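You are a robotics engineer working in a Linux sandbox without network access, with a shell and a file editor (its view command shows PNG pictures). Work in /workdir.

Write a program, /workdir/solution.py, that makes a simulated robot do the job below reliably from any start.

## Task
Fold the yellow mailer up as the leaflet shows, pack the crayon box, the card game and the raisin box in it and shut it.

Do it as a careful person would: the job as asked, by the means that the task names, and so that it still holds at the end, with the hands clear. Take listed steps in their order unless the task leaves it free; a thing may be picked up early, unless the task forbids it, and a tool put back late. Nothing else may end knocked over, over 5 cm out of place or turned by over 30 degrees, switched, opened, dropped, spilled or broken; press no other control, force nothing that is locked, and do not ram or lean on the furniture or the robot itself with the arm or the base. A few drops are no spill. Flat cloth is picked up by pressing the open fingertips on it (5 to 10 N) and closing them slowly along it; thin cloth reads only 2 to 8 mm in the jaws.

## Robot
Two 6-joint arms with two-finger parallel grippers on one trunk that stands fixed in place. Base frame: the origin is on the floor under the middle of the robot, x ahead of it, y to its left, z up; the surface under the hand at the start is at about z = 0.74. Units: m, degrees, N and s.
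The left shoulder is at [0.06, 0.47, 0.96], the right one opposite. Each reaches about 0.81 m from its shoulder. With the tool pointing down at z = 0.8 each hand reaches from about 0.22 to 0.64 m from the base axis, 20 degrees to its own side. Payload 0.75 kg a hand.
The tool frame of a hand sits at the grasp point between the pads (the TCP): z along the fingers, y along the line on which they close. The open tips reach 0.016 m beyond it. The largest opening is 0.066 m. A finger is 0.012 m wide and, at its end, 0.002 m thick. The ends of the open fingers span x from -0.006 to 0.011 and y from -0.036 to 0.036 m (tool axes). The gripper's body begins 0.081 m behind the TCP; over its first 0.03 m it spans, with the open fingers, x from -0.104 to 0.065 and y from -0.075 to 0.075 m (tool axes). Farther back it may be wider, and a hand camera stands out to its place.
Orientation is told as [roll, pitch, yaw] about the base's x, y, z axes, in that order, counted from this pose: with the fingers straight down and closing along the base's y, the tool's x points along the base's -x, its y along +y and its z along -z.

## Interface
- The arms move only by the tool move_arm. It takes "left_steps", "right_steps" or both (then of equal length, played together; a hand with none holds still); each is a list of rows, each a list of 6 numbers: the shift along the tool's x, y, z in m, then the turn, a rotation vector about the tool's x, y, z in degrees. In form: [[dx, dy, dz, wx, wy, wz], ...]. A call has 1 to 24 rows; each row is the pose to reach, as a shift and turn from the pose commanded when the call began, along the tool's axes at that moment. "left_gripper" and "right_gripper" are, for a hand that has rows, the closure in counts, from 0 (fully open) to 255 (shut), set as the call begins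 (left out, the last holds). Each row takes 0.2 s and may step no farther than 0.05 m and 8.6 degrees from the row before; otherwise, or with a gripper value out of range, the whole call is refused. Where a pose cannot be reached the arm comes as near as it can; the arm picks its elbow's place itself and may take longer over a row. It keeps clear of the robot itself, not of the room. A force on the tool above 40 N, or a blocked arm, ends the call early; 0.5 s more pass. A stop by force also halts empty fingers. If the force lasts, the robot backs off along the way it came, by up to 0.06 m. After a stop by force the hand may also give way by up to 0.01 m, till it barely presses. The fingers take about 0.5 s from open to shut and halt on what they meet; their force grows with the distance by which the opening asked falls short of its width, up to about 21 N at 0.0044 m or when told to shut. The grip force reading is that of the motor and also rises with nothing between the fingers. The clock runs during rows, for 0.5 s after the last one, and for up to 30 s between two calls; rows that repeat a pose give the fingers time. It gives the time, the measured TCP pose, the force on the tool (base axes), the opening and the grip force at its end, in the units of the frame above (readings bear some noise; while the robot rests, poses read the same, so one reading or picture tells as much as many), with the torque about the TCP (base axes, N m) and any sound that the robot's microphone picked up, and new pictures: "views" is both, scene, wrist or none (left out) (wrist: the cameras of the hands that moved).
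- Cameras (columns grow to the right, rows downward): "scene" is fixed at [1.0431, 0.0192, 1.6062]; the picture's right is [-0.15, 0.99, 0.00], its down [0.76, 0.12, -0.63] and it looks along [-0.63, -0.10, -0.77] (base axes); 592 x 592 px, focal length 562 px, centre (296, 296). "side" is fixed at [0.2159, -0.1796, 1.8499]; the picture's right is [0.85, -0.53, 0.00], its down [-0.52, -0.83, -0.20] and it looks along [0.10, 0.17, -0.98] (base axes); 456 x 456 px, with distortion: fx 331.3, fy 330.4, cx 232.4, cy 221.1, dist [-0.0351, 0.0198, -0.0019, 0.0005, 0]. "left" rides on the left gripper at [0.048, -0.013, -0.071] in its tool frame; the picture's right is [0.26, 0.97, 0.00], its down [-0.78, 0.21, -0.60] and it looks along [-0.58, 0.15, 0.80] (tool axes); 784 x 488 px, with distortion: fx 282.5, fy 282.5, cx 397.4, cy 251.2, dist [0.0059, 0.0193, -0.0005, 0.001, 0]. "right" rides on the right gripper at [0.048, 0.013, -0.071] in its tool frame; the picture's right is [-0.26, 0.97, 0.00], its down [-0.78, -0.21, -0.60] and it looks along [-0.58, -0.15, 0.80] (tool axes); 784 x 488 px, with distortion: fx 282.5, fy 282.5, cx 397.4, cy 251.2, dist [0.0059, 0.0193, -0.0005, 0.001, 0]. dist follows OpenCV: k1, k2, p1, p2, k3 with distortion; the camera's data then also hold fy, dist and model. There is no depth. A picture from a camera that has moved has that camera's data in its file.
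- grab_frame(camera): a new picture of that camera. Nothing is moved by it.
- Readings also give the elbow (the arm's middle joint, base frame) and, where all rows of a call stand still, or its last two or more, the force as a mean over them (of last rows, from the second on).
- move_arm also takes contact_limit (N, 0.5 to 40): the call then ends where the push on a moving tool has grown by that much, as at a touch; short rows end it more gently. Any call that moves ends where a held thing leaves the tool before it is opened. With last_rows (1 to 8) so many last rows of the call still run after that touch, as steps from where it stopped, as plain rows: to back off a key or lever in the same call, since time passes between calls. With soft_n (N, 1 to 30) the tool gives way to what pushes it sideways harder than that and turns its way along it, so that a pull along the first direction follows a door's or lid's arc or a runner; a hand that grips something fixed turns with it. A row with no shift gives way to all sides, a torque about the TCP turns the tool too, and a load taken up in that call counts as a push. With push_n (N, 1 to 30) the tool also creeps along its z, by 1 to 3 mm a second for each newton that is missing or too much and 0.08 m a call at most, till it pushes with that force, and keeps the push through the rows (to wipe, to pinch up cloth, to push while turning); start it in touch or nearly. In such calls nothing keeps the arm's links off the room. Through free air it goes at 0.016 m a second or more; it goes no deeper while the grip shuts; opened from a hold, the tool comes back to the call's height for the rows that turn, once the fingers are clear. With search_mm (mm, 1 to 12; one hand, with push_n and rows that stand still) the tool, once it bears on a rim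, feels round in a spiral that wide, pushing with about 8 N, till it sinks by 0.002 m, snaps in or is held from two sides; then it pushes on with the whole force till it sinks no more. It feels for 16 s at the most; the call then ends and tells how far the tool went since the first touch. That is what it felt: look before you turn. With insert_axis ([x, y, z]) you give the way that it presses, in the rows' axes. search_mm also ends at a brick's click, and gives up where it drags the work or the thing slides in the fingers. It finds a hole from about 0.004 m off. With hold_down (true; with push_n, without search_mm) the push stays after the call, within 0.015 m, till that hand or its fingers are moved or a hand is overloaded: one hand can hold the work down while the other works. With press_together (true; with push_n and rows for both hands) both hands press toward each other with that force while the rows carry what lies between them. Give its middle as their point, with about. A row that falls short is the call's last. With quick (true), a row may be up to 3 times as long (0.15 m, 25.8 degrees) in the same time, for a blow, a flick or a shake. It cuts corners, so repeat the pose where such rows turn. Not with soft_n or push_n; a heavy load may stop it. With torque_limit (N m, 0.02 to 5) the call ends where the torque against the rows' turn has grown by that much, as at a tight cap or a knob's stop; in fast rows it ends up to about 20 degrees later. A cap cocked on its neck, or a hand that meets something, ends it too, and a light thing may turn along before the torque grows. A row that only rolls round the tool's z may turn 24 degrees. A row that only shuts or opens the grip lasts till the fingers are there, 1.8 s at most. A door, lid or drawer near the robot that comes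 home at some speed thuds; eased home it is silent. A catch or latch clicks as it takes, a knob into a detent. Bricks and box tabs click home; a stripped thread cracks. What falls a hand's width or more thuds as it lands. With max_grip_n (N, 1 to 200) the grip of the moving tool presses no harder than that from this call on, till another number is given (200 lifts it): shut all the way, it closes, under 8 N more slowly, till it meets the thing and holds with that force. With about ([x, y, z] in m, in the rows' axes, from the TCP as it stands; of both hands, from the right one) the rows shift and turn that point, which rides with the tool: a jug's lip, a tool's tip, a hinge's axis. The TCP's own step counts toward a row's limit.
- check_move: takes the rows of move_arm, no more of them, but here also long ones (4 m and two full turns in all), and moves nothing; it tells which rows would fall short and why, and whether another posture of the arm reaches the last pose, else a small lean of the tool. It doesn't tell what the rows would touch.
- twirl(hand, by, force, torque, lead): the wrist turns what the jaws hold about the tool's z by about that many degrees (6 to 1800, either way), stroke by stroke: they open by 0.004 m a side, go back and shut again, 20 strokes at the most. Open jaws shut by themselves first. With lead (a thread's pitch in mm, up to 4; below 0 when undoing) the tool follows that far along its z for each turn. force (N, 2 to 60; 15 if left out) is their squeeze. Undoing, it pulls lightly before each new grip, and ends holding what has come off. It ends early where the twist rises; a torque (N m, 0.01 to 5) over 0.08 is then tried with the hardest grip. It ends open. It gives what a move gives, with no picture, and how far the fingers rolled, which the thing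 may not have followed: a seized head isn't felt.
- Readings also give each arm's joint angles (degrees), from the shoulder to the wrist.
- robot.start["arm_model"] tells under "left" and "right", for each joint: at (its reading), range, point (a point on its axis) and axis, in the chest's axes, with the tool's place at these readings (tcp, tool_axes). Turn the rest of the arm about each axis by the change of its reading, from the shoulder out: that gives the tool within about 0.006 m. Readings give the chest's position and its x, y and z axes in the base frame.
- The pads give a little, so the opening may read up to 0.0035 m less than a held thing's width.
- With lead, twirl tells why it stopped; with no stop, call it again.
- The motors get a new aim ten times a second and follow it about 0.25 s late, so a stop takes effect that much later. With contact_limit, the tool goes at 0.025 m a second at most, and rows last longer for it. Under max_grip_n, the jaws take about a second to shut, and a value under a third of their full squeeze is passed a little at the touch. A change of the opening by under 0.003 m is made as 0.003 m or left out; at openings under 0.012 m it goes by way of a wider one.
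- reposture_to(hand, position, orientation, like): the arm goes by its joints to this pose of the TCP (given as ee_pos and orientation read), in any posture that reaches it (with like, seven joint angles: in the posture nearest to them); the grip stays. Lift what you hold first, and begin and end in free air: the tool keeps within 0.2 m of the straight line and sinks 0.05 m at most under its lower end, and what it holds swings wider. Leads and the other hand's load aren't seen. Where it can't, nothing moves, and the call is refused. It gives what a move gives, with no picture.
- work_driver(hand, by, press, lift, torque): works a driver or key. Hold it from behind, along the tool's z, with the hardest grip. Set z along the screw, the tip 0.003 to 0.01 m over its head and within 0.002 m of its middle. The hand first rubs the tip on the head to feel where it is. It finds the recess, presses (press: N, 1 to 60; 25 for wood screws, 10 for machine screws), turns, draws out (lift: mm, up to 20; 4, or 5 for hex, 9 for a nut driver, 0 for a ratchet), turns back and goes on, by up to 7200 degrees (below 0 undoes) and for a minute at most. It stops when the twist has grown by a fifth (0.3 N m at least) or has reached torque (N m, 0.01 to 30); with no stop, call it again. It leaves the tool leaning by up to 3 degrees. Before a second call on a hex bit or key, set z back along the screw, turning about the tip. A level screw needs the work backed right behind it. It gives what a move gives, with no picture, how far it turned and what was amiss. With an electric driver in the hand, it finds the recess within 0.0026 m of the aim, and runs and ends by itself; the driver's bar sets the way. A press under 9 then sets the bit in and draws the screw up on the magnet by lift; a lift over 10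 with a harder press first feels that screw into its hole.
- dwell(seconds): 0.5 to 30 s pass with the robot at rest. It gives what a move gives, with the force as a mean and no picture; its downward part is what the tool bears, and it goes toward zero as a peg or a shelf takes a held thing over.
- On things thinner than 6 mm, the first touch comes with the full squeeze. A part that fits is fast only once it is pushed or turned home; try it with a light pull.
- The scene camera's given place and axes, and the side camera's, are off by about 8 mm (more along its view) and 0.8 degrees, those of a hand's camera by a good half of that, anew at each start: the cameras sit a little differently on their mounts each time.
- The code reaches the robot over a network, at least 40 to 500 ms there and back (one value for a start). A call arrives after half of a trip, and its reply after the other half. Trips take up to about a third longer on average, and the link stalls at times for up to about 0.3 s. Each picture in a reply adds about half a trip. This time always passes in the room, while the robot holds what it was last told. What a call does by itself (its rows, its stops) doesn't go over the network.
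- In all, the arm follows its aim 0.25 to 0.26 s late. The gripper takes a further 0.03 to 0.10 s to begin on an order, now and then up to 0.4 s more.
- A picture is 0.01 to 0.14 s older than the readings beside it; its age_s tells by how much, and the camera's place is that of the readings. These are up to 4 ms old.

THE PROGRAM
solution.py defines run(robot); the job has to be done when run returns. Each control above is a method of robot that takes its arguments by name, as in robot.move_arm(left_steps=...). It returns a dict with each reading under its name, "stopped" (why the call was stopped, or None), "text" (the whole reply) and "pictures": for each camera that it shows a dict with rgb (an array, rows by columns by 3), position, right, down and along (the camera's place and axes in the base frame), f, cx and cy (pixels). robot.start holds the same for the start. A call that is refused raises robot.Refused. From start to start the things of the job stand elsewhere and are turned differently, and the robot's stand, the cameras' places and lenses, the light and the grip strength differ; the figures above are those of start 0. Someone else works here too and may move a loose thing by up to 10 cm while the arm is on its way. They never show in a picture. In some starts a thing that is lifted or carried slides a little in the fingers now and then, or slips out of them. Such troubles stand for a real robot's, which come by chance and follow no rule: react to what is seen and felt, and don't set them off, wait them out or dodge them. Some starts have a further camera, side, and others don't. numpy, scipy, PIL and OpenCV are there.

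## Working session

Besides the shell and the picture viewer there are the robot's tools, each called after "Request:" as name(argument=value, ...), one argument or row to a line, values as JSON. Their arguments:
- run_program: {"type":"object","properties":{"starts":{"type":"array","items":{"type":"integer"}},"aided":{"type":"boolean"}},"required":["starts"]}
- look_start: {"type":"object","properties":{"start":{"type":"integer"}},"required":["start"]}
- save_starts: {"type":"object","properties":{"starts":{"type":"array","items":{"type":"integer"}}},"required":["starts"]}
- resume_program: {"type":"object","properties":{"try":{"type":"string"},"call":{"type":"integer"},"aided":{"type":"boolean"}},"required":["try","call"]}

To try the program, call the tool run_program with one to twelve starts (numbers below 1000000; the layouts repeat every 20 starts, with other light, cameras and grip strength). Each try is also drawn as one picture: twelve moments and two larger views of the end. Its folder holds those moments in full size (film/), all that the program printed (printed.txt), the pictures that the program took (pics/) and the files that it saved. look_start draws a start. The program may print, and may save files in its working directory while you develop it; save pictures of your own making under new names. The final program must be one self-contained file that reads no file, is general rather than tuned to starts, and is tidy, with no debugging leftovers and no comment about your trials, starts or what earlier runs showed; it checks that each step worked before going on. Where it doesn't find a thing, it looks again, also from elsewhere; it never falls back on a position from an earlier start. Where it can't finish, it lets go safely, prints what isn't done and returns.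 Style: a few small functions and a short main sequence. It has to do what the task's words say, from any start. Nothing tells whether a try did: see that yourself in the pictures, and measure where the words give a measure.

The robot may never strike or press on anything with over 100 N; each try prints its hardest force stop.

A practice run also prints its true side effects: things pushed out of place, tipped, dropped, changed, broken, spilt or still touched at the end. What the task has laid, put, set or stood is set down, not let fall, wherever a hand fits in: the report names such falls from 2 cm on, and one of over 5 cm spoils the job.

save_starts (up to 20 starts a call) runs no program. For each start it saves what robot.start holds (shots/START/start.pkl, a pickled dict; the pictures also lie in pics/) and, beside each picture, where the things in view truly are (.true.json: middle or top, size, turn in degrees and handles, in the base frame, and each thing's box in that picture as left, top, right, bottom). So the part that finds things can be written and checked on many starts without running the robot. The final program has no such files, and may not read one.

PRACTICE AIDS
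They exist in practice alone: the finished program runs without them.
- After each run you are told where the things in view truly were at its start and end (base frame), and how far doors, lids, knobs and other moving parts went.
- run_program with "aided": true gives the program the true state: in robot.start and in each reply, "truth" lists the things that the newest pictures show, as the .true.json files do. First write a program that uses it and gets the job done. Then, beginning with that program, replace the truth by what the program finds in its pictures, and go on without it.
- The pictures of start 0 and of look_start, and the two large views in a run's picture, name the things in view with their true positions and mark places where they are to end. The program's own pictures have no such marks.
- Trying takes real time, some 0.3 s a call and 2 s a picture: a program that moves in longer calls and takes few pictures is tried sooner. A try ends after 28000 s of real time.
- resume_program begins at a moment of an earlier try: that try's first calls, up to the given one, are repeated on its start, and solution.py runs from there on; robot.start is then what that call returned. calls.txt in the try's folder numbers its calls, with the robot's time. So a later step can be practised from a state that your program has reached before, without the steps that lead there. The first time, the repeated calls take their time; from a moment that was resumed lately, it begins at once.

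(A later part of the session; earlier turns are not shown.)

View /workdir/v/a.png

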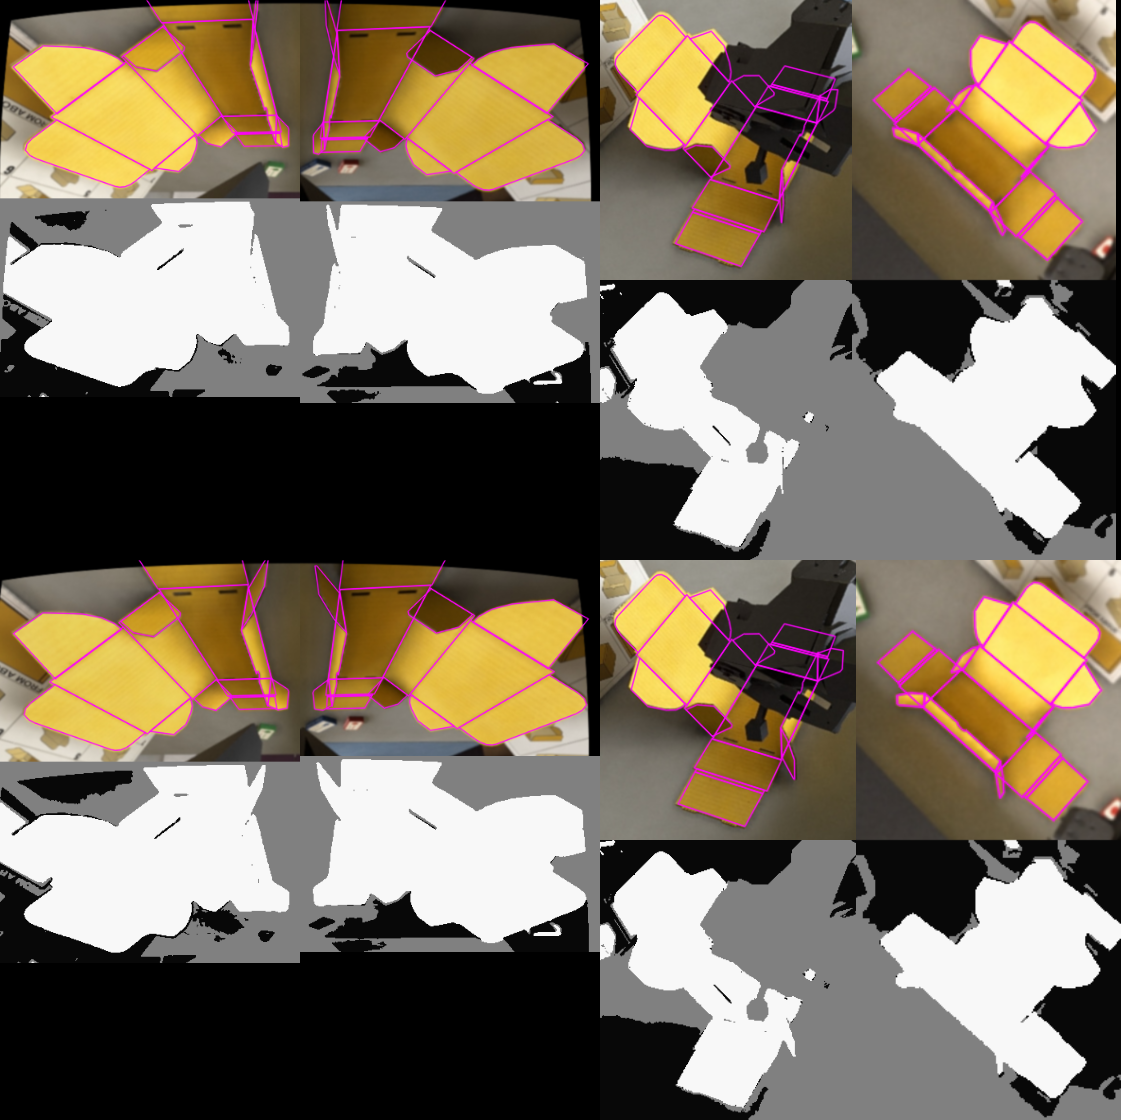

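```bash
cd /workdir/src; sed -n '/^def find_leaflet/,$p' p3_vision.py; cat t_items.py
```

```text
def find_leaflet(views):
    """The cells that the leaflet stands over, told by the white edge of its foot."""
    rises, counts = np.zeros((2, *CELLS.shape[:2]), 'f4')
    for view in views:
        pixels = view.project(CELLS)
        pale = np.log(sample(view.rgb.min(-1), pixels) + 10)
        plain = view.shows(CELLS) & ~is_card(sample(view.yellow, pixels), sample(view.light, pixels))
        counts[1:-1] += plain[2:] & plain[:-2]
        rises[1:-1] += (plain[2:] & plain[:-2]) * np.clip((pale[2:] - pale[:-2]) / 0.3, -1, 1)
    best = 0.2, np.zeros(rises.shape, bool)
    for yaw in range(-40, 41):
        depth, along = np.abs(axes_of(NEARBY, 0, 0, yaw))
        pattern = np.clip(1 - depth / CELL, 0, 1) * (2 * (along < 0.21) - (along < 0.26))
        score, x, y = best_match(rises / (counts + 2) * (CELLS[..., 0] > 0.45), pattern)
        if score > best[0]:
            depth, along = axes_of(CELLS, x, y, yaw)
            best = score, (depth > 0) & (np.abs(along) < 0.215)
    return best[1]


# ---------------------------------------------------------------- seeing the cartons

Carton = namedtuple('Carton', 'size hue channels')
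CARTONS = {'crayon box': Carton((0.092, 0.050, 0.017), 122, (1, 0)),
           'card game': Carton((0.085, 0.054, 0.018), 218, (2, 0)),
           'raisin box': Carton((0.062, 0.044, 0.018), 357, (0, 1))}
LABEL = (0.92, 0.84)  # the part of a top that its label covers


def carton_cells(name, place):
    half = np.array(CARTONS[name].size[:2]) / 2
    return (np.abs(apply(inv(place), CELLS)[..., :2]) < half).all(-1)


def coloured_spots(view, hue, height):
    """The points at this height where the picture shows a small patch of this hue."""
    hsv = cv2.cvtColor(view.rgb, cv2.COLOR_RGB2HSV)
    tinted = ((np.abs(wrap(hsv[..., 0] - hue)) < 22) & (hsv[..., 1] > 0.33)
              & (hsv[..., 1] * hsv[..., 2] > 13)).astype('u1')
    tinted, spots = cv2.morphologyEx(tinted, cv2.MORPH_CLOSE, np.ones((5, 5))), []
    outlines = cv2.findContours(tinted, cv2.RETR_EXTERNAL, cv2.CHAIN_APPROX_NONE)[0]
    for outline in sorted(outlines, key=len, reverse=True)[:12]:
        rays = view.rays(outline[:, 0])
        points = view.eye + rays * (height - view.eye[2]) / np.minimum(rays[:, 2:], -1e-3)
        spot = (points.min(0) + points.max(0)) / 2
        if (0.15 < spot[0] < 0.75 and abs(spot[1]) < 0.65 and 0.02 < np.ptp(points, 0).max() < 0.16
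                and all(np.linalg.norm(spot - other) > 0.03 for other in spots)):
            spots.append(spot)
    return spots


def fit_label(view, name, spot):
    """How well the edge of a carton's label shows near a point of its top, and its place."""
    size, _, channels = CARTONS[name]
    pixels = view.project(spot + np.moveaxis(np.mgrid[-190:191, -190:191, :1][..., 0], 0, -1) / 2e3)
    strong, weak = (np.log(sample(view.rgb[..., channel], pixels) + 10) for channel in channels)
    slope = np.dstack(np.gradient(cv2.GaussianBlur(strong - 1.3 * weak, (0, 0), 1.5))) @ [1, 1j]
    slope /= np.abs(slope) + 0.005
    a, b = np.multiply(size[:2], LABEL) * 1e3
    along = np.linspace(-0.85, 0.85, 10)
    edge = np.outer([1, -1], np.r_[a + 1j * b * along, a * along + 1j * b]).ravel()
    normals, best = np.repeat([1, 1j, -1, -1j], 10), (0, 0j, 0)
    for reach, step, turns in ((72, 4, range(0, 180, 3)), (5, 1, np.arange(-3, 3.1, 0.5))):
        shifts = np.arange(-reach, reach + 1, step)
        middles = best[1] + np.add.outer(shifts, 1j * shifts).ravel()
        for yaw in best[2] + np.array(turns):
            turn = complex(*unit(yaw))
            at = middles[:, None] + edge * turn + 190.5 * (1 + 1j)
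            scores = (slope[at.real.astype(int), at.imag.astype(int)] / normals / turn).real.mean(1)
            best = max(best, (scores.max(), middles[scores.argmax()], yaw), key=lambda fit: fit[0])
    score, middle, yaw = best
    return score, pose(spot + [middle.real / 2e3, middle.imag / 2e3, -size[2]], rot('z', yaw))


def find_carton(views, name, floor):
    """The place of a carton (the middle of its underside, x along its length), or None."""
    size, hue, _ = CARTONS[name]
    spots = [(view, spot) for view in views for spot in coloured_spots(view, hue, floor + size[2])]
    best = 0.6, None
    for view, spot in sorted(spots, key=lambda pair: np.linalg.norm(pair[0].eye - pair[1])):
        if best[0] < 0.75:
            best = max(best, fit_label(view, name, spot), key=lambda fit: fit[0])
    return best[1]


for f in ('p1_arm','p2_model','p3_vision'): exec(open('/workdir/src/%s.py'%f).read())
import pickle,time
T=pickle.load(open('../dev/truth.pkl','rb')); E={c:np.zeros(12 if c in HANDS else 6) for c in HANDS+('scene','side')}
t0=time.time(); k=0; tiles=[]
for s in range(20):
    r=pickle.load(open('../shots/%d/start.pkl'%s,'rb')); V=[View(c,p,None,E) for c,p in r['pictures'].items()]; out=[]
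    for n in CARTONS:
        o=[]
        for v in V:
            for p in coloured_spots(v,CARTONS[n].hue,.758):
                c,P=fit_label(v,n,p); k+=1
                o.append((c,v.name[:2],np.hypot(*(P[:2,3]-T[s][n]['centre'][:2]))*1e3,wrap(np.degrees(np.arctan2(P[1,0],P[0,0]))-T[s][n]['yaw'],180)))
                if .33<c<.66:
                    q=v.project(P[:3,3]); kk=v.lens[0,0]/((P[:3,3]-v.eye)@v.axes[:,2])*.085; M=np.array([[50/kk,0,50-50/kk*q[0]],[0,50/kk,50-50/kk*q[1]]])
                    im=cv2.warpAffine(v.rgb,M,(100,100)).astype('u1'); h=v.project(apply(P,np.array([[-.5,-.5,1],[.5,-.5,1],[.5,.5,1],[-.5,.5,1]])*CARTONS[n].size))
                    cv2.polylines(im,[(h@M[:,:2].T+M[:,2]).astype('i4')],True,(255,0,255)); cv2.putText(im,'%d%s %.2f'%(s,v.name[:2],c),(0,10),0,.35,(255,255,0)); tiles.append((c,im))
        o.sort(reverse=True); bad=[x for x in o if x[2]>55]
        out.append((' %.2f %s d%.0f a%.0f'%o[0] if o else ' none')+(' BAD%.2f'%bad[0][0] if bad else ''))
    print(s,'|'.join(out))
print(k,(time.time()-t0)/k,len(tiles))
tiles=[t for c,t in sorted(tiles,key=lambda x:x[0])][:84]; tiles+=[tiles[0]*0]*(-len(tiles)%14)
cv2.imwrite('../v/a.png',np.vstack([np.hstack(tiles[i:i+14]) for i in range(0,len(tiles),14)])[...,::-1])
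```

```bash
cd /workdir; ls; wc -l src/p*.py; cat src/mk
```

```text
dev
pics
runs
shots
solution.py
src
start0
v
  337 src/p1_arm.py
   93 src/p2_model.py
  302 src/p3_vision.py
  223 src/p4_job.py
  297 src/p5_move.py
  464 src/p6_fold.py
 1716 total
#!/bin/bash
# mk            -> final program;  mk dbg [exp.py] -> with debugging shim
cd /workdir/src; if [ -z "$1" ]; then cat p?_*.py; else cat p?_*.py clear.py shim.py $2; fi > ../solution.py; python -m py_compile ../solution.py; rm -rf ../__pycache__
```

```bash
cd /workdir; cat src/p3_vision.py
```

```text
# ---------------------------------------------------------------- seeing the mailer

CELL = 0.005
CELLS = np.moveaxis(np.mgrid[-20:180, -140:140, :1][..., 0], 0, -1) * CELL + [0, 0, TABLE + 0.003]
NEARBY = np.moveaxis(np.mgrid[-62:63, -62:63, :1][..., 0], 0, -1) * CELL
# Likely errors of a camera's mount (mm, degrees) and, for a hand's camera, of the arm's joints.
HAND_CAMERA_ERROR = np.array([4, 4, 4, 0.5, 0.5, 0.5, 0.5, 0.3, 0.3, 1.5, 1.5, 1.5])
FIXED_CAMERA_ERROR = np.array([8, 8, 12, 0.8, 0.8, 0.8])


def cell_of(points):
    index = np.round((np.asarray(points)[..., :2] - CELLS[0, 0, :2]) / CELL).astype(int)
    return tuple(np.moveaxis(np.clip(index, 0, np.array(CELLS.shape[:2]) - 1), -1, 0))


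def grown(cells, margin):
    size = 2 * round(margin / CELL) + 1
    return cv2.dilate(cells.astype('f4'), cv2.getStructuringElement(cv2.MORPH_ELLIPSE, (size, size)))


def axes_of(cells, x, y, yaw):
    """How far cells lie along the two axes of a frame at this place."""
    return np.moveaxis((cells - [x, y, 0]) @ rot('z', yaw), -1, 0)[:2]


def blank_cells(x, y, yaw):
    return panel_at((CELLS - [x, y, 0]) @ rot('z', yaw)) >= 0


def sample(image, pixels):
    return map_coordinates(image, [pixels[..., 1], pixels[..., 0]], order=1)


def is_card(yellow, light, limit=0.17):
    """Card is yellow in step with its brightness, until it pales from overexposure."""
    return yellow > limit * np.interp(light, (0, 490, 765), (30, 520, 200))


class View:
    """An undistorted picture with its camera."""

    def __init__(self, name, picture, joints, errors):
        self.name, self.joints = name, joints
        self.lens = np.array([[picture['f'], 0, picture['cx'] - 0.5],
                              [0, picture.get('fy', picture['f']), picture['cy'] - 0.5], [0, 0, 1]])
        rgb = cv2.undistort(np.ascontiguousarray(picture['rgb']), self.lens,
                            np.array(picture.get('dist', [0] * 5), float))
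        self.rgb = cv2.GaussianBlur(rgb.astype('f4'), (0, 0), 0.7)
        self.yellow, self.light = self.rgb[..., :2].min(-1) - self.rgb[..., 2], self.rgb.sum(-1)
        U, _, V = np.linalg.svd(np.array([picture['right'], picture['down'], picture['along']]).T)
        self.told = pose(picture['position'], U @ V)
        self.correct(errors)

    def correct(self, errors):
        error = errors[self.name]
        self.camera = self.told @ pose(error[:3] / 1e3, from_rotvec(error[3:6]))
        if self.joints is not None:
            read, true = fk(self.name, self.joints), fk(self.name, self.joints + error[6:])
            self.camera = true @ inv(read) @ self.camera
        self.eye, self.axes = self.camera[:3, 3], self.camera[:3, :3]

    def project(self, points):
        seen = (points - self.eye) @ self.axes @ self.lens.T
        return seen[..., :2] / np.maximum(seen[..., 2:], 1e-3)

    def rays(self, pixels):
        return np.c_[pixels, np.ones(len(pixels))] @ np.linalg.inv(self.lens).T @ self.axes.T

    def shows(self, points):
        pixels, corner = self.project(points), np.array(self.light.shape[::-1]) - 5
        ahead = (points - self.eye) @ self.axes[:, 2] > 0.03
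        return ahead & (pixels > 5).all(-1) & (pixels < corner).all(-1)

    def evidence(self):
        """1 where the picture shows card, -1 where it plainly does not, 0 where it is too dark."""
        card = is_card(self.yellow, self.light)
        bare = ~card & (self.light > (0.75 * np.median(self.light[card]) if card.any() else 200))
        return card.astype('f4') - bare


def meets_card(view, frames, pixels):
    rays, met = view.rays(pixels), np.zeros(len(pixels), bool)
    for i, T in enumerate(frames.values()):
        eye, ray = apply(inv(T), view.eye), rays @ T[:3, :3]
        far = -eye[2] / (ray[:, 2] + 1e-12)
        met |= (far > 0) & (panel_at(eye + far[:, None] * ray) == i)
    return met


def yellow_end(view, pixels, normals, reach):
    """How many pixels along these normals the yellow ends, and where such an end is found."""
    half = np.ceil(1.5 * reach.max(initial=0)) + 6
    along = np.arange(-half, half + 0.1, 0.5)
    lines = pixels[:, None] + along[None, :, None] * normals[:, None]
    yellow, light = sample(view.yellow, lines), sample(view.light, lines)
    along, fall, reach = along[7:-7], yellow[:, 5:-9] - yellow[:, 9:-5], reach[:, None]
    ends = (is_card(yellow, light)[:, :-14] & ~is_card(yellow, light, 0.12)[:, 14:]
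            & (light[:, 14:] > 0.55 * light[:, :-14]) & (fall > 8) & (np.abs(along) < 1.5 * reach))
    best = along[np.argmax(fall * ends * np.exp(-0.5 * (along / reach)**2), 1)]
    weight = np.maximum(fall, 0)**2 * (np.abs(along - best[:, None]) < 1.6)
    return (weight * along).sum(1) / (weight.sum(1) + 1e-9), ends.any(1)


def outline_misses(view, frames, reach):
    """Points of the model's silhouette, their normals, misses (mm), pixels per mm and panels."""
    T = np.array(list(frames.values()))[EDGE_PANEL]
    points = np.einsum('nij,nj->ni', T[:, :3, :3], EDGE_POINT) + T[:, :3, 3]
    outward, up = np.einsum('nij,nj->ni', T[:, :3, :3], EDGE_OUTWARD), T[:, :3, 2]
    normals = np.cross(np.cross(up, outward), points - view.eye)
    normals *= (np.sign((normals * outward).sum(1)) / np.linalg.norm(normals, axis=1))[:, None]
    points = points + up * HALF_CARD * np.sign((normals * up).sum(1))[:, None]
    pixels, across = view.project(points), normals @ view.axes[:, :2]
    across /= np.linalg.norm(across, axis=1)[:, None] + 1e-12
    scale = ((view.project(points + normals / 1e3) - pixels) * across).sum(1)
    i = np.flatnonzero(view.shows(points))
    for beyond in (0, reach / 2):
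        i = i[~meets_card(view, frames, pixels[i] + (3 + beyond * scale[i, None]) * across[i])]
    miss, found = yellow_end(view, pixels[i], across[i], np.clip(reach * scale[i], 2.5, 28))
    i = i[found]
    return points[i], normals[i], miss[found] / scale[i], scale[i], EDGE_PANEL[i]


def fit_outline(views, box, spread, errors, tune=(), reaches=(12, 8, 5, 3, 3)):
    """Fits the entries of box named in spread, and the errors of the cameras named in tune."""
    box, keys = dict(box), list(spread)
    start, units = np.array([box[k] for k in keys]), [1e-3 if len(k) == 1 else 1 for k in keys]
    ends = np.cumsum([len(keys)] + [len(errors[camera]) for camera in tune])
    slots = {camera: slice(*ends[i:i + 2]) for i, camera in enumerate(tune)}
    prior = np.concatenate([list(spread.values())] + [
        HAND_CAMERA_ERROR if camera in HANDS else FIXED_CAMERA_ERROR for camera in tune])**-2.0
    change = np.concatenate([np.zeros(len(keys))] + [errors[camera] for camera in tune])
    for reach in reaches:
        frames, hinges = panel_frames(box)
        normal, pull = np.diag(prior), -prior * change
        for view in views:
            view.correct(errors)
            points, normals, miss, scale, panel = outline_misses(view, frames, reach)
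            of_box, of_camera = outline_slopes(view, frames, hinges, points, normals, panel)
            slopes = np.zeros((len(points), len(change)))
            slopes[:, :len(keys)] = np.transpose([of_box[k] for k in keys])
            if view.name in tune:
                slopes[:, slots[view.name]] = of_camera
            noise = (0.6 / scale)**2 + 0.36 + (reach / 6)**2
            weight = 0.2 / (noise + miss**2 / 2.25)
            shake = of_camera[:, :6]  # each picture has a small error of its own
            own = shake.T * weight @ shake + np.diag(np.repeat([0.4, 0.08], 3)**-2)
            weighted = slopes.T * weight
            weighted -= weighted @ shake @ np.linalg.solve(own, shake.T * weight)
            normal, pull = normal + weighted @ slopes, pull + weighted @ miss
        change = change + np.linalg.solve(normal, pull)
        box.update(zip(keys, start + change[:len(keys)] * units))
        errors.update({camera: change[slot] for camera, slot in slots.items()})
    return box


def outline_slopes(view, frames, hinges, points, normals, panel):
    """How far silhouette points move (mm) per mm or degree of the mailer and of the camera."""
    def turned(axis, point):
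        return (np.cross(axis, points - point) * normals).sum(1) * np.radians(1e3)

    of_box = {crease: turned(*hinges[crease]) * CARRIES[crease][panel] for crease in CREASES}
    of_box.update(zip('xyz', normals.T), yaw=turned([0, 0, 1], frames['base'][:3, 3]))
    pivots = [(axis, view.eye) for axis in view.axes.T]
    if view.joints is not None:
        _, joint_points, joint_axes = chain(view.name, view.joints)
        pivots += zip(joint_axes, joint_points)
    return of_box, -np.column_stack([normals @ view.axes] + [turned(*pivot) for pivot in pivots])


def match_silhouette(views, box, expected):
    """Roughly, the place and the expected creases' angles at which the model covers the yellow."""
    maps, shifts = [view.evidence()[::2, ::2] for view in views], np.arange(-20, 21)
    total = sum((evidence > 0).sum() for evidence in maps) + 1
    choices = {'x': box['x'] + 0.005 * shifts, 'y': box['y'] + 0.005 * shifts,
               'yaw': box['yaw'] + 2 * shifts, **dict.fromkeys(expected, 36 + 3.3 * shifts)}

    def score(guess):
        corners = [apply(T, CORNERS[name]) for name, T in panel_frames(guess)[0].items()]
        covered = 0
        for view, evidence in zip(views, maps):
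            shape = np.zeros(evidence.shape, 'u1')
            for outline in corners:
                pixels = np.clip(view.project(outline) * 4, -2e4, 2e4).astype('i4')
                cv2.fillPoly(shape, [pixels], 1, shift=3)
            covered += evidence[shape > 0].sum()
        surprise = sum(abs(guess[key] - expected.get(key, box[key])) / np.ptp(values)
                       for key, values in choices.items())
        return covered / total - 0.008 * surprise

    def improved(guess, keys):
        for key in keys * 2:
            guess = max([guess] + [{**guess, key: value} for value in choices[key]], key=score)
        return guess

    return max((improved(guess, list(choices)[::order]) for guess in ({**box, **expected}, box)
                for order in (1, -1)), key=score)


def best_match(cells, pattern):
    """How well a pattern matches a map of the table at best, and at which x and y."""
    score = cv2.filter2D(cells.astype('f4'), -1, pattern / pattern.clip(0).sum(),
                         borderType=cv2.BORDER_CONSTANT)
    return score.max(), *CELLS.reshape(-1, 3)[score.argmax(), :2]


def find_blank(views):
    """Where the flat blank lies, or None."""
    votes = np.array([sample(view.evidence(), view.project(CELLS)) * view.shows(CELLS)
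                      for view in views])
    votes, matches = votes.sum(0) / np.maximum(np.abs(votes).sum(0), 1), []
    for yaw in range(-270, 90, 4):
        shape = panel_at(NEARBY @ rot('z', yaw)) >= 0
        matches.append((*best_match(votes, 2 * shape - grown(shape, 0.02)), yaw))
    score, *place = max(matches)
    return flat_blank(*place) if score > 0.3 else None


def find_leaflet(views):
    """The cells that the leaflet stands over, told by the white edge of its foot."""
    rises, counts = np.zeros((2, *CELLS.shape[:2]), 'f4')
    for view in views:
        pixels = view.project(CELLS)
        pale = np.log(sample(view.rgb.min(-1), pixels) + 10)
        plain = view.shows(CELLS) & ~is_card(sample(view.yellow, pixels), sample(view.light, pixels))
        counts[1:-1] += plain[2:] & plain[:-2]
        rises[1:-1] += (plain[2:] & plain[:-2]) * np.clip((pale[2:] - pale[:-2]) / 0.3, -1, 1)
    best = 0.2, np.zeros(rises.shape, bool)
    for yaw in range(-40, 41):
        depth, along = np.abs(axes_of(NEARBY, 0, 0, yaw))
        pattern = np.clip(1 - depth / CELL, 0, 1) * (2 * (along < 0.21) - (along < 0.26))
        score, x, y = best_match(rises / (counts + 2) * (CELLS[..., 0] > 0.45), pattern)
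        if score > best[0]:
            depth, along = axes_of(CELLS, x, y, yaw)
            best = score, (depth > 0) & (np.abs(along) < 0.215)
    return best[1]


# ---------------------------------------------------------------- seeing the cartons

Carton = namedtuple('Carton', 'size hue channels')
CARTONS = {'crayon box': Carton((0.092, 0.050, 0.017), 122, (1, 0)),
           'card game': Carton((0.085, 0.054, 0.018), 218, (2, 0)),
           'raisin box': Carton((0.062, 0.044, 0.018), 357, (0, 1))}
LABEL = (0.92, 0.84)  # the part of a top that its label covers


def carton_cells(name, place):
    half = np.array(CARTONS[name].size[:2]) / 2
    return (np.abs(apply(inv(place), CELLS)[..., :2]) < half).all(-1)


def coloured_spots(view, hue, height):
    """The points at this height where the picture shows a small patch of this hue."""
    hsv = cv2.cvtColor(view.rgb, cv2.COLOR_RGB2HSV)
    tinted = ((np.abs(wrap(hsv[..., 0] - hue)) < 22) & (hsv[..., 1] > 0.33)
              & (hsv[..., 1] * hsv[..., 2] > 13)).astype('u1')
    tinted, spots = cv2.morphologyEx(tinted, cv2.MORPH_CLOSE, np.ones((5, 5))), []
    outlines = cv2.findContours(tinted, cv2.RETR_EXTERNAL, cv2.CHAIN_APPROX_NONE)[0]
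    for outline in sorted(outlines, key=len, reverse=True)[:12]:
        rays = view.rays(outline[:, 0])
        points = view.eye + rays * (height - view.eye[2]) / np.minimum(rays[:, 2:], -1e-3)
        spot = (points.min(0) + points.max(0)) / 2
        if (0.15 < spot[0] < 0.75 and abs(spot[1]) < 0.65 and 0.02 < np.ptp(points, 0).max() < 0.16
                and all(np.linalg.norm(spot - other) > 0.03 for other in spots)):
            spots.append(spot)
    return spots


def fit_label(view, name, spot):
    """How well the edge of a carton's label shows near a point of its top, and its place."""
    size, _, channels = CARTONS[name]
    pixels = view.project(spot + np.moveaxis(np.mgrid[-190:191, -190:191, :1][..., 0], 0, -1) / 2e3)
    strong, weak = (np.log(sample(view.rgb[..., channel], pixels) + 10) for channel in channels)
    slope = np.dstack(np.gradient(cv2.GaussianBlur(strong - 1.3 * weak, (0, 0), 1.5))) @ [1, 1j]
    slope /= np.abs(slope) + 0.005
    a, b = np.multiply(size[:2], LABEL) * 1e3
    along = np.linspace(-0.85, 0.85, 10)
    edge = np.outer([1, -1], np.r_[a + 1j * b * along, a * along + 1j * b]).ravel()
    normals, best = np.repeat([1, 1j, -1, -1j], 10), (0, 0j, 0)
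    for reach, step, turns in ((72, 4, range(0, 180, 3)), (5, 1, np.arange(-3, 3.1, 0.5))):
        shifts = np.arange(-reach, reach + 1, step)
        middles = best[1] + np.add.outer(shifts, 1j * shifts).ravel()
        for yaw in best[2] + np.array(turns):
            turn = complex(*unit(yaw))
            at = middles[:, None] + edge * turn + 190.5 * (1 + 1j)
            scores = (slope[at.real.astype(int), at.imag.astype(int)] / normals / turn).real.mean(1)
            best = max(best, (scores.max(), middles[scores.argmax()], yaw), key=lambda fit: fit[0])
    score, middle, yaw = best
    return score, pose(spot + [middle.real / 2e3, middle.imag / 2e3, -size[2]], rot('z', yaw))


def find_carton(views, name, floor):
    """The place of a carton (the middle of its underside, x along its length), or None."""
    size, hue, _ = CARTONS[name]
    spots = [(view, spot) for view in views for spot in coloured_spots(view, hue, floor + size[2])]
    best = 0.6, None
    for view, spot in sorted(spots, key=lambda pair: np.linalg.norm(pair[0].eye - pair[1])):
        if best[0] < 0.75:
            best = max(best, fit_label(view, name, spot), key=lambda fit: fit[0])
    return best[1]
```

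```bash
cd /workdir; cat src/p1_arm.py src/p2_model.py
```

```text
"""Folds the yellow mailer, packs the three cartons in it and shuts it.

Places on the mailer are told in mm in the frame of its base: u to the right, v toward the lid,
z up from the table. Moves are told for the right hand and are mirrored for the left one.
"""
from collections import namedtuple
from contextlib import suppress
from itertools import product

import cv2
import numpy as np
from scipy.ndimage import map_coordinates
from scipy.optimize import least_squares
from scipy.spatial.transform import Rotation

HANDS = ('left', 'right')
SIDE = {'left': 1.0, 'right': -1.0}
OTHER = {'left': 'right', 'right': 'left'}


class Mishap(Exception):
    """A move went wrong; the step can be tried again."""


class Slip(Mishap):
    """What the fingers held has left them."""


class Failure(Exception):
    """The job cannot go on."""


# ---------------------------------------------------------------- geometry

DOWN = np.diag([-1.0, 1.0, -1.0])
ACROSS = np.array([[0, 1, 0], [1, 0, 0], [0, 0, -1.0]])


def unit(angle):
    return np.array([np.cos(np.radians(angle)), np.sin(np.radians(angle))])


def wrap(angle, period=360):
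    return (angle + period / 2) % period - period / 2


def rot(axis, angle):
    c, s = unit(angle)
    return np.array({'x': [[1, 0, 0], [0, c, -s], [0, s, c]],
                     'y': [[c, 0, s], [0, 1, 0], [-s, 0, c]],
                     'z': [[c, -s, 0], [s, c, 0], [0, 0, 1]]}[axis])


def to_rotvec(R):
    return Rotation.from_matrix(R).as_rotvec(degrees=True)


def from_rotvec(w):
    return Rotation.from_rotvec(w, degrees=True).as_matrix()


def pose(p, R=np.eye(3)):
    T = np.eye(4)
    T[:3, :3], T[:3, 3] = R, p
    return T


def inv(T):
    return pose(-T[:3, :3].T @ T[:3, 3], T[:3, :3].T)


def apply(T, points):
    return np.asarray(points, float) @ T[:3, :3].T + T[:3, 3]


def raised(T, dz):
    return pose([0, 0, dz]) @ T


def between(A, B, t):
    D = inv(A) @ B
    return A @ pose(t * D[:3, 3], from_rotvec(t * to_rotvec(D[:3, :3])))


def steps_needed(A, B, step, turn):
    D = inv(A) @ B
    size = max(np.linalg.norm(D[:3, 3]) / step, np.linalg.norm(to_rotvec(D[:3, :3])) / turn)
    return max(1, int(np.ceil(size - 1e-6)))


def aim(heading, lean, roll):
    """A tool leaning so that its tip leads toward heading; at roll 0 its camera is underneath."""
    return rot('z', heading) @ rot('y', -lean) @ DOWN @ rot('z', roll)


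# ---------------------------------------------------------------- the arms

FINGERTIP = np.array([0.004, 0, 0.016])
WRIST_TO_TCP = 0.1997
TOOL = np.array([[0, 0, 1.0], [0, 1, 0], [-1, 0, 0]])
LIMITS = np.array([[-175, -104, 2, -175, -105, -175], [175, 70, 178, 175, 126, 175]])
PLAY = np.array([0.12, 0.83, 0.45, 0.33, 0.28, 0.35])  # degrees lost to friction
SAG = np.array([0, 0.24, -0.22, 1.3, 0.6, 9.0])  # degrees per N m of the arm's weight
STIFFNESS = np.array([50, 265, 227, 10, 37, 10.0])  # N m per radian


def shoulder(hand):
    return np.array([0.06, 0.47 * SIDE[hand], 0.96])


def chain(hand, q):
    """The tool's pose at these joint angles, a point on each joint's axis, and the axes."""
    waist = rot('z', q[0])
    upper = waist @ rot('y', q[1])
    fore = upper @ rot('y', q[2] - 90)
    rolled = fore @ rot('x', q[3])
    bent = rolled @ rot('y', q[4])
    base = shoulder(hand)
    elbow = base + upper @ [0.06, 0, 0.3]
    wrist = elbow + fore @ [0.3, 0, 0]
    tool = pose(wrist + bent[:, 0] * WRIST_TO_TCP, bent @ rot('x', q[5]) @ TOOL)
    axes = [waist[:, 2], waist[:, 1], waist[:, 1], fore[:, 0], rolled[:, 1], bent[:, 0]]
    return tool, np.array([base, base, elbow, wrist, wrist, wrist]), np.array(axes)


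def fk(hand, q):
    return chain(hand, q)[0]


def ik(hand, T, near=None):
    """Joint angles for a tool pose, with the wrist posture nearest to near; None if too far."""
    d = T[:3, 3] - T[:3, 2] * WRIST_TO_TCP - shoulder(hand)
    far, upper, fore = np.linalg.norm(d), np.hypot(0.06, 0.3), 0.3
    if far > upper + fore - 1e-4:
        return None
    lift = np.arccos(d[2] / far) - np.arccos((upper**2 + far**2 - fore**2) / (2 * upper * far))
    bend = np.arccos((far**2 - upper**2 - fore**2) / (2 * upper * fore))
    crook = np.arctan2(0.06, 0.3)
    arm = np.degrees([np.arctan2(d[1], d[0]), lift - crook, bend + crook])
    M = (rot('z', arm[0]) @ rot('y', arm[1] + arm[2] - 90)).T @ T[:3, :3] @ TOOL.T
    wrist = np.degrees([np.arctan2(M[1, 0], -M[2, 0]), np.arccos(np.clip(M[0, 0], -1, 1)),
                        np.arctan2(M[0, 1], M[0, 2])])
    if near is not None:
        changes = [wrap(w - near[3:]) for w in (wrist, wrist * [1, -1, 1] + [180, 0, 180])]
        wrist = near[3:] + min(changes, key=lambda change: np.abs(change).sum())
    return np.r_[arm, wrist]


def within_limits(q, margin):
    return q is not None and np.all((q > LIMITS[0] + margin) & (q < LIMITS[1] - margin))


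def deflection(hand, q, force):
    """How far the joints sag under the arm's weight, and how far they give to push with force."""
    tool, points, axes = chain(hand, q)
    body = points[3] + tool[:3, 2] * 0.08
    weights = [(points[1:3].mean(0), 7.8, 2), (points[2:4].mean(0), 5.9, 4), (body, 8.8, 6),
               (body - tool[:3, 0] * 0.06, 1.5, 6)]

    def torque(at, load):
        return (np.cross(at - points, load) * axes).sum(1)

    sag = SAG * sum(torque(at, [0, 0, -w]) * (np.arange(6) < joints) for at, w, joints in weights)
    return sag, np.degrees(torque(apply(tool, [0, 0, 0.016]), force) / STIFFNESS)


class Arm:
    """What is known of one soft arm: its command, and how its joints miss what they are told."""

    def __init__(self, hand):
        self.hand = hand
        self.command = self.target = None
        self.offset = np.zeros(6)  # true minus read joint angles
        self.bias = np.array([0, -0.75, 1.3, -0.3 * SIDE[hand], -0.1, 0.3 * SIDE[hand]])
        self.direction = np.zeros(6)
        self.push = np.zeros(3)

    def true_pose(self, q):
        return fk(self.hand, q + self.offset)

    def solve(self, T, near=None):
        q = ik(self.hand, T, None if near is None else near + self.offset)
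        if q is None or not within_limits(q - self.offset, 2):
            raise Mishap(f'the {self.hand} hand cannot reach its place')
        return q - self.offset

    def leg(self, q, T, count, by_joints):
        """Joint angles on the way from q to the pose T."""
        parts, start, path = np.arange(1, count + 1) / count, self.true_pose(q), [q]
        if by_joints:
            return list(q + (self.solve(T) - q) * parts[:, None])
        for t in parts:
            path.append(self.solve(between(start, T, t), path[-1]))
        if np.abs(np.diff(path, axis=0)).max() > 60:
            raise Mishap(f'the {self.hand} wrist would flip over')
        return path[1:]

    def commands(self, path, push):
        """The commands that make the arm follow a path and push with this force."""
        direction, out = self.direction, []
        for i, (before, q) in enumerate(zip(path, path[1:])):
            sag, give = deflection(self.hand, q, push if i else (push + self.push) / 2)
            drive = q - before + np.where(np.abs(q - before) < 0.02, give, 0)
            direction = np.clip(direction + drive / 0.08, -1, 1)
            out.append(fk(self.hand, q - self.bias - sag + PLAY * direction + give))
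        self.direction, self.push, self.target = direction, push, path[-1]
        return out


class Arms:
    """Moves both arms to true poses."""

    def __init__(self, robot):
        self.robot, self.reading, self.clicks = robot, dict(robot.start), 0
        self.arm, self.unsure = {hand: Arm(hand) for hand in HANDS}, set()
        self.forget_commands()

    def call(self, name, **arguments):
        try:
            reply = getattr(self.robot, name)(**arguments)
        except self.robot.Refused as refusal:
            self.forget_commands()
            raise Mishap(f'{name} was refused: {refusal}') from refusal
        self.reading.update(reply)
        self.clicks += str(reply.get('heard')).count('click')
        return reply

    def wait(self, seconds):
        if seconds:
            self.call('dwell', seconds=seconds)

    def read_pose(self, hand):
        turn = Rotation.from_euler('xyz', self.reading[f'{hand}_orientation'], degrees=True)
        return pose(self.reading[f'{hand}_ee_pos'], turn.as_matrix() @ DOWN)

    def joints(self, hand):
        s = -SIDE[hand]
        coarse = np.delete(self.reading[f'{hand}_joint angles'], 2) * [s, 1, 1, s, 1, s]
        fine = ik(hand, self.read_pose(hand), coarse)
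        return coarse if fine is None or np.abs(fine - coarse).max() > 1.5 else fine

    def at(self, hand):
        return self.arm[hand].true_pose(self.joints(hand))

    def goal(self, hand):
        return self.arm[hand].true_pose(self.arm[hand].target)

    def opening(self, hand):
        return self.reading[f'{hand}_width'] * 1e3

    def forget_commands(self, hands=HANDS):
        """After a stop the robot's commands are only about known."""
        self.unsure.update(hands)
        for hand in hands:
            arm = self.arm[hand]
            arm.command = arm.commands([self.joints(hand)] * 3, np.zeros(3))[-1]

    def renew_command(self, hand):
        """In free air, gives an arm an absolute command, so that it is known exactly again."""
        T = self.arm[hand].command
        angles = Rotation.from_matrix(T[:3, :3] @ DOWN).as_euler('xyz', degrees=True)
        self.call('reposture_to', hand=hand, position=T[:3, 3].tolist(),
                  orientation=angles.tolist(), like=list(self.reading[f'{hand}_joint angles']))
        self.unsure.discard(hand)

    def plan(self, ways, step, turn, by_joints):
        """Joint paths of equal length through each hand's poses."""
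        ways = {hand: way if isinstance(way, list) else [way] for hand, way in ways.items()}
        paths = {hand: [self.arm[hand].target] for hand in ways}
        for i in range(max(map(len, ways.values()))):
            legs = [(self.arm[hand], paths[hand], way[min(i, len(way) - 1)])
                    for hand, way in ways.items()]
            counts = [steps_needed(arm.true_pose(path[-1]), T, step, turn) for arm, path, T in legs]
            if by_joints:
                counts += [int(np.abs(arm.solve(T) - path[-1]).max() / turn) + 1
                           for arm, path, T in legs]
            for arm, path, T in legs:
                path += arm.leg(path[-1], T, max(counts), by_joints)
        return paths

    def play(self, commands, grip, views, options):
        """Sends commanded poses as rows, in as many calls as that takes."""
        rows = [{hand: self.arm[hand].command for hand in commands}]
        for poses in zip(*commands.values()):
            last, to = rows[-1], dict(zip(commands, poses))
            count = max(steps_needed(last[hand], to[hand], 0.049, 8.5) for hand in to)
            rows += [{hand: between(last[hand], to[hand], (i + 1) / count) for hand in to}
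                     for i in range(count)]
        for first in range(1, len(rows), 24):
            arguments = dict(options)
            for hand in commands:
                shifts = [inv(rows[first - 1][hand]) @ row[hand] for row in rows[first:first + 24]]
                arguments[f'{hand}_steps'] = [np.r_[D[:3, 3], to_rotvec(D[:3, :3])].tolist()
                                              for D in shifts]
                self.arm[hand].command = rows[first + len(shifts) - 1][hand]
                if first == 1 and hand in grip:
                    arguments[f'{hand}_gripper'] = max(0, round(255 * (1 - grip[hand] / 66)))
            if views and first + 24 >= len(rows):
                arguments['views'] = views
            reply = self.call('move_arm', **arguments)
            why = reply['stopped'] or ''
            if 'left the tool' in why:
                self.forget_commands([hand for hand in commands if f'{OTHER[hand]} hand' not in why])
                raise Slip(why)
            if why or 'short' in reply['text']:
                self.forget_commands()
                raise Mishap(why or 'a move fell short')
        return reply

    def move(self, ways, grip=None, push=None, step=30, turn=5.5, rest=1, by_joints=False,
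             free=False, views=None, **options):
        """Takes hands through poses, step mm and turn degrees a row, and stays for rest rows.

        grip is the opening in mm and push the force on the work. Moves through free air
        teach the arms' bias.
        """
        paths = self.plan(ways, step / 1e3, turn, by_joints)
        commands = {hand: self.arm[hand].commands(path + path[-1:] * rest,
                                                  np.array((push or {}).get(hand, (0, 0, 0.0))))
                    for hand, path in paths.items()}
        reply = self.play(commands, grip or {}, views, options)
        for hand in paths if free else ():
            arm = self.arm[hand]
            miss = np.clip(self.joints(hand) - arm.target, -1, 1)
            arm.bias = arm.bias + 0.6 * miss * (np.abs(arm.direction) > 0.99)
        return reply

    def fly(self, ways, **options):
        for hand in sorted(self.unsure & set(ways)):
            with suppress(Mishap):
                self.renew_command(hand)
        return self.move(ways, by_joints=True, free=True, step=45, turn=8, **options)

    def jaws(self, hand, opening, rest=2, **options):
        self.play({hand: [self.arm[hand].command] * (1 + rest)}, {hand: opening}, None, options)


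# ---------------------------------------------------------------- the mailer's shape

TABLE = 0.74
HALF_CARD = 0.0015
Panel = namedtuple('Panel', 'parent hinge outward outline')


def both_halves(half):
    return half + [(-u, v) for u, v in half[::-1]]


def blank_panels():
    """The panels of the flat blank; each has the name of the crease that it turns on."""
    panels = {
        'base': Panel(None, (0, 0), (0, 1), both_halves([(98.3, -56.5), (98.3, 56.5)])),
        'front': Panel('base', (0, -56.5), (0, -1), both_halves(
            [(4, -111.5), (9, -115), (11, -121), (94.8, -121), (94.8, -56.5)])),
        'back': Panel('base', (0, 56.5), (0, 1), both_halves([(94.8, 56.5), (94.8, 121.7)])),
        'lid': Panel('back', (0, 121.7), (0, 1), both_halves([(88, 121.7), (88, 231)])),
        'tuck': Panel('lid', (0, 231), (0, 1), both_halves(
            [(82, 231), (82, 266), (80.5, 275), (76, 283.5), (68, 288), (60, 289.4)]))}
    ear = [(94.8, 59), (143, 59), (147, 63), (147, 103), (122, 117.5), (94.8, 119)]
    wing = [(87, 125), (96.5, 126.2), (109.5, 132), (123, 144), (142.5, 170), (142.5, 204.2),
            (87, 224.3)]
    for hand in HANDS:
        s = -SIDE[hand]
        for name, parent, outline in (
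                ('front_ear', 'front', [(u, -v) for u, v in ear]),
                ('back_ear', 'back', ear),
                ('wing', 'lid', wing),
                ('outer', 'base', [(98.3, -57.5), (163.4, -57.5), (163.4, 57.5), (98.3, 57.5)]),
                ('top', f'{hand} outer', [(163.4, -53.5), (170, -53.5), (170, 53.5), (163.4, 53.5)]),
                ('inner', f'{hand} top', [(170, -53.5), (232.8, -50.5), (232.8, 50.5), (170, 53.5)])):
            panels[f'{hand} {name}'] = Panel(parent, (s * outline[0][0], 0), (s, 0),
                                             [(s * u, v) for u, v in outline])
    return panels


PANELS = blank_panels()
CREASES = list(PANELS)[1:]
CORNERS = {name: np.pad(panel.outline, ((0, 0), (0, 1))) / 1e3 for name, panel in PANELS.items()}


def crease_of(hand, name):
    return name if name in PANELS else f'{hand} {name}'


def rides_on(panel, crease):
    return panel is not None and (panel == crease or rides_on(PANELS[panel].parent, crease))


def blank_maps():
    """Points along the outlines (panel, place, outward way), and which panel covers each mm."""
    rows, cover = [], np.full((600, 600), -1, 'i2')
    for i, corners in enumerate(CORNERS.values()):
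        outline = np.round(corners[:, :2] * 1e3 + 300).astype('i4')
        cv2.fillPoly(cover, [outline], i)
        up = [0, 0, np.sign(cv2.contourArea(outline, True))]
        for start, side in zip(corners, np.roll(corners, -1, 0) - corners):
            length = np.linalg.norm(side)
            rows += [np.r_[i, start + side * s / length, np.cross(side, up) / length]
                     for s in np.arange(0.003, length - 0.002, 0.004)]
    rows = np.array(rows)
    return rows[:, 0].astype(int), rows[:, 1:4], rows[:, 4:], cover


EDGE_PANEL, EDGE_POINT, EDGE_OUTWARD, COVER = blank_maps()
CARRIES = {crease: np.array([rides_on(panel, crease) for panel in PANELS]) for crease in CREASES}


def panel_at(points):
    """The number of the panel at these places (m) of the flat blank, or -1."""
    index = np.clip(np.round(points[..., :2] * 1e3 + 300), 0, 599).astype(int)
    return COVER[index[..., 1], index[..., 0]]


def flat_blank(x, y, yaw):
    """A state of the mailer: where its base lies, and the angle of each crease."""
    return dict(dict.fromkeys(CREASES, 0.0), x=x, y=y, z=TABLE + HALF_CARD, yaw=yaw)


def panel_frames(box):
    """The pose of each panel's middle plane, and each crease's axis with a point on it."""
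    frames, hinges = {'base': pose([box['x'], box['y'], box['z']], rot('z', box['yaw']))}, {}
    for name in CREASES:
        parent, hinge, outward, _ = PANELS[name]
        axis, point = np.array([outward[1], -outward[0], 0.0]), np.r_[hinge, 0] / 1e3
        turn = from_rotvec(axis * box[name])
        frames[name] = frames[parent] @ pose(point - turn @ point, turn)
        hinges[name] = frames[parent][:3, :3] @ axis, apply(frames[parent], point)
    return frames, hinges
```

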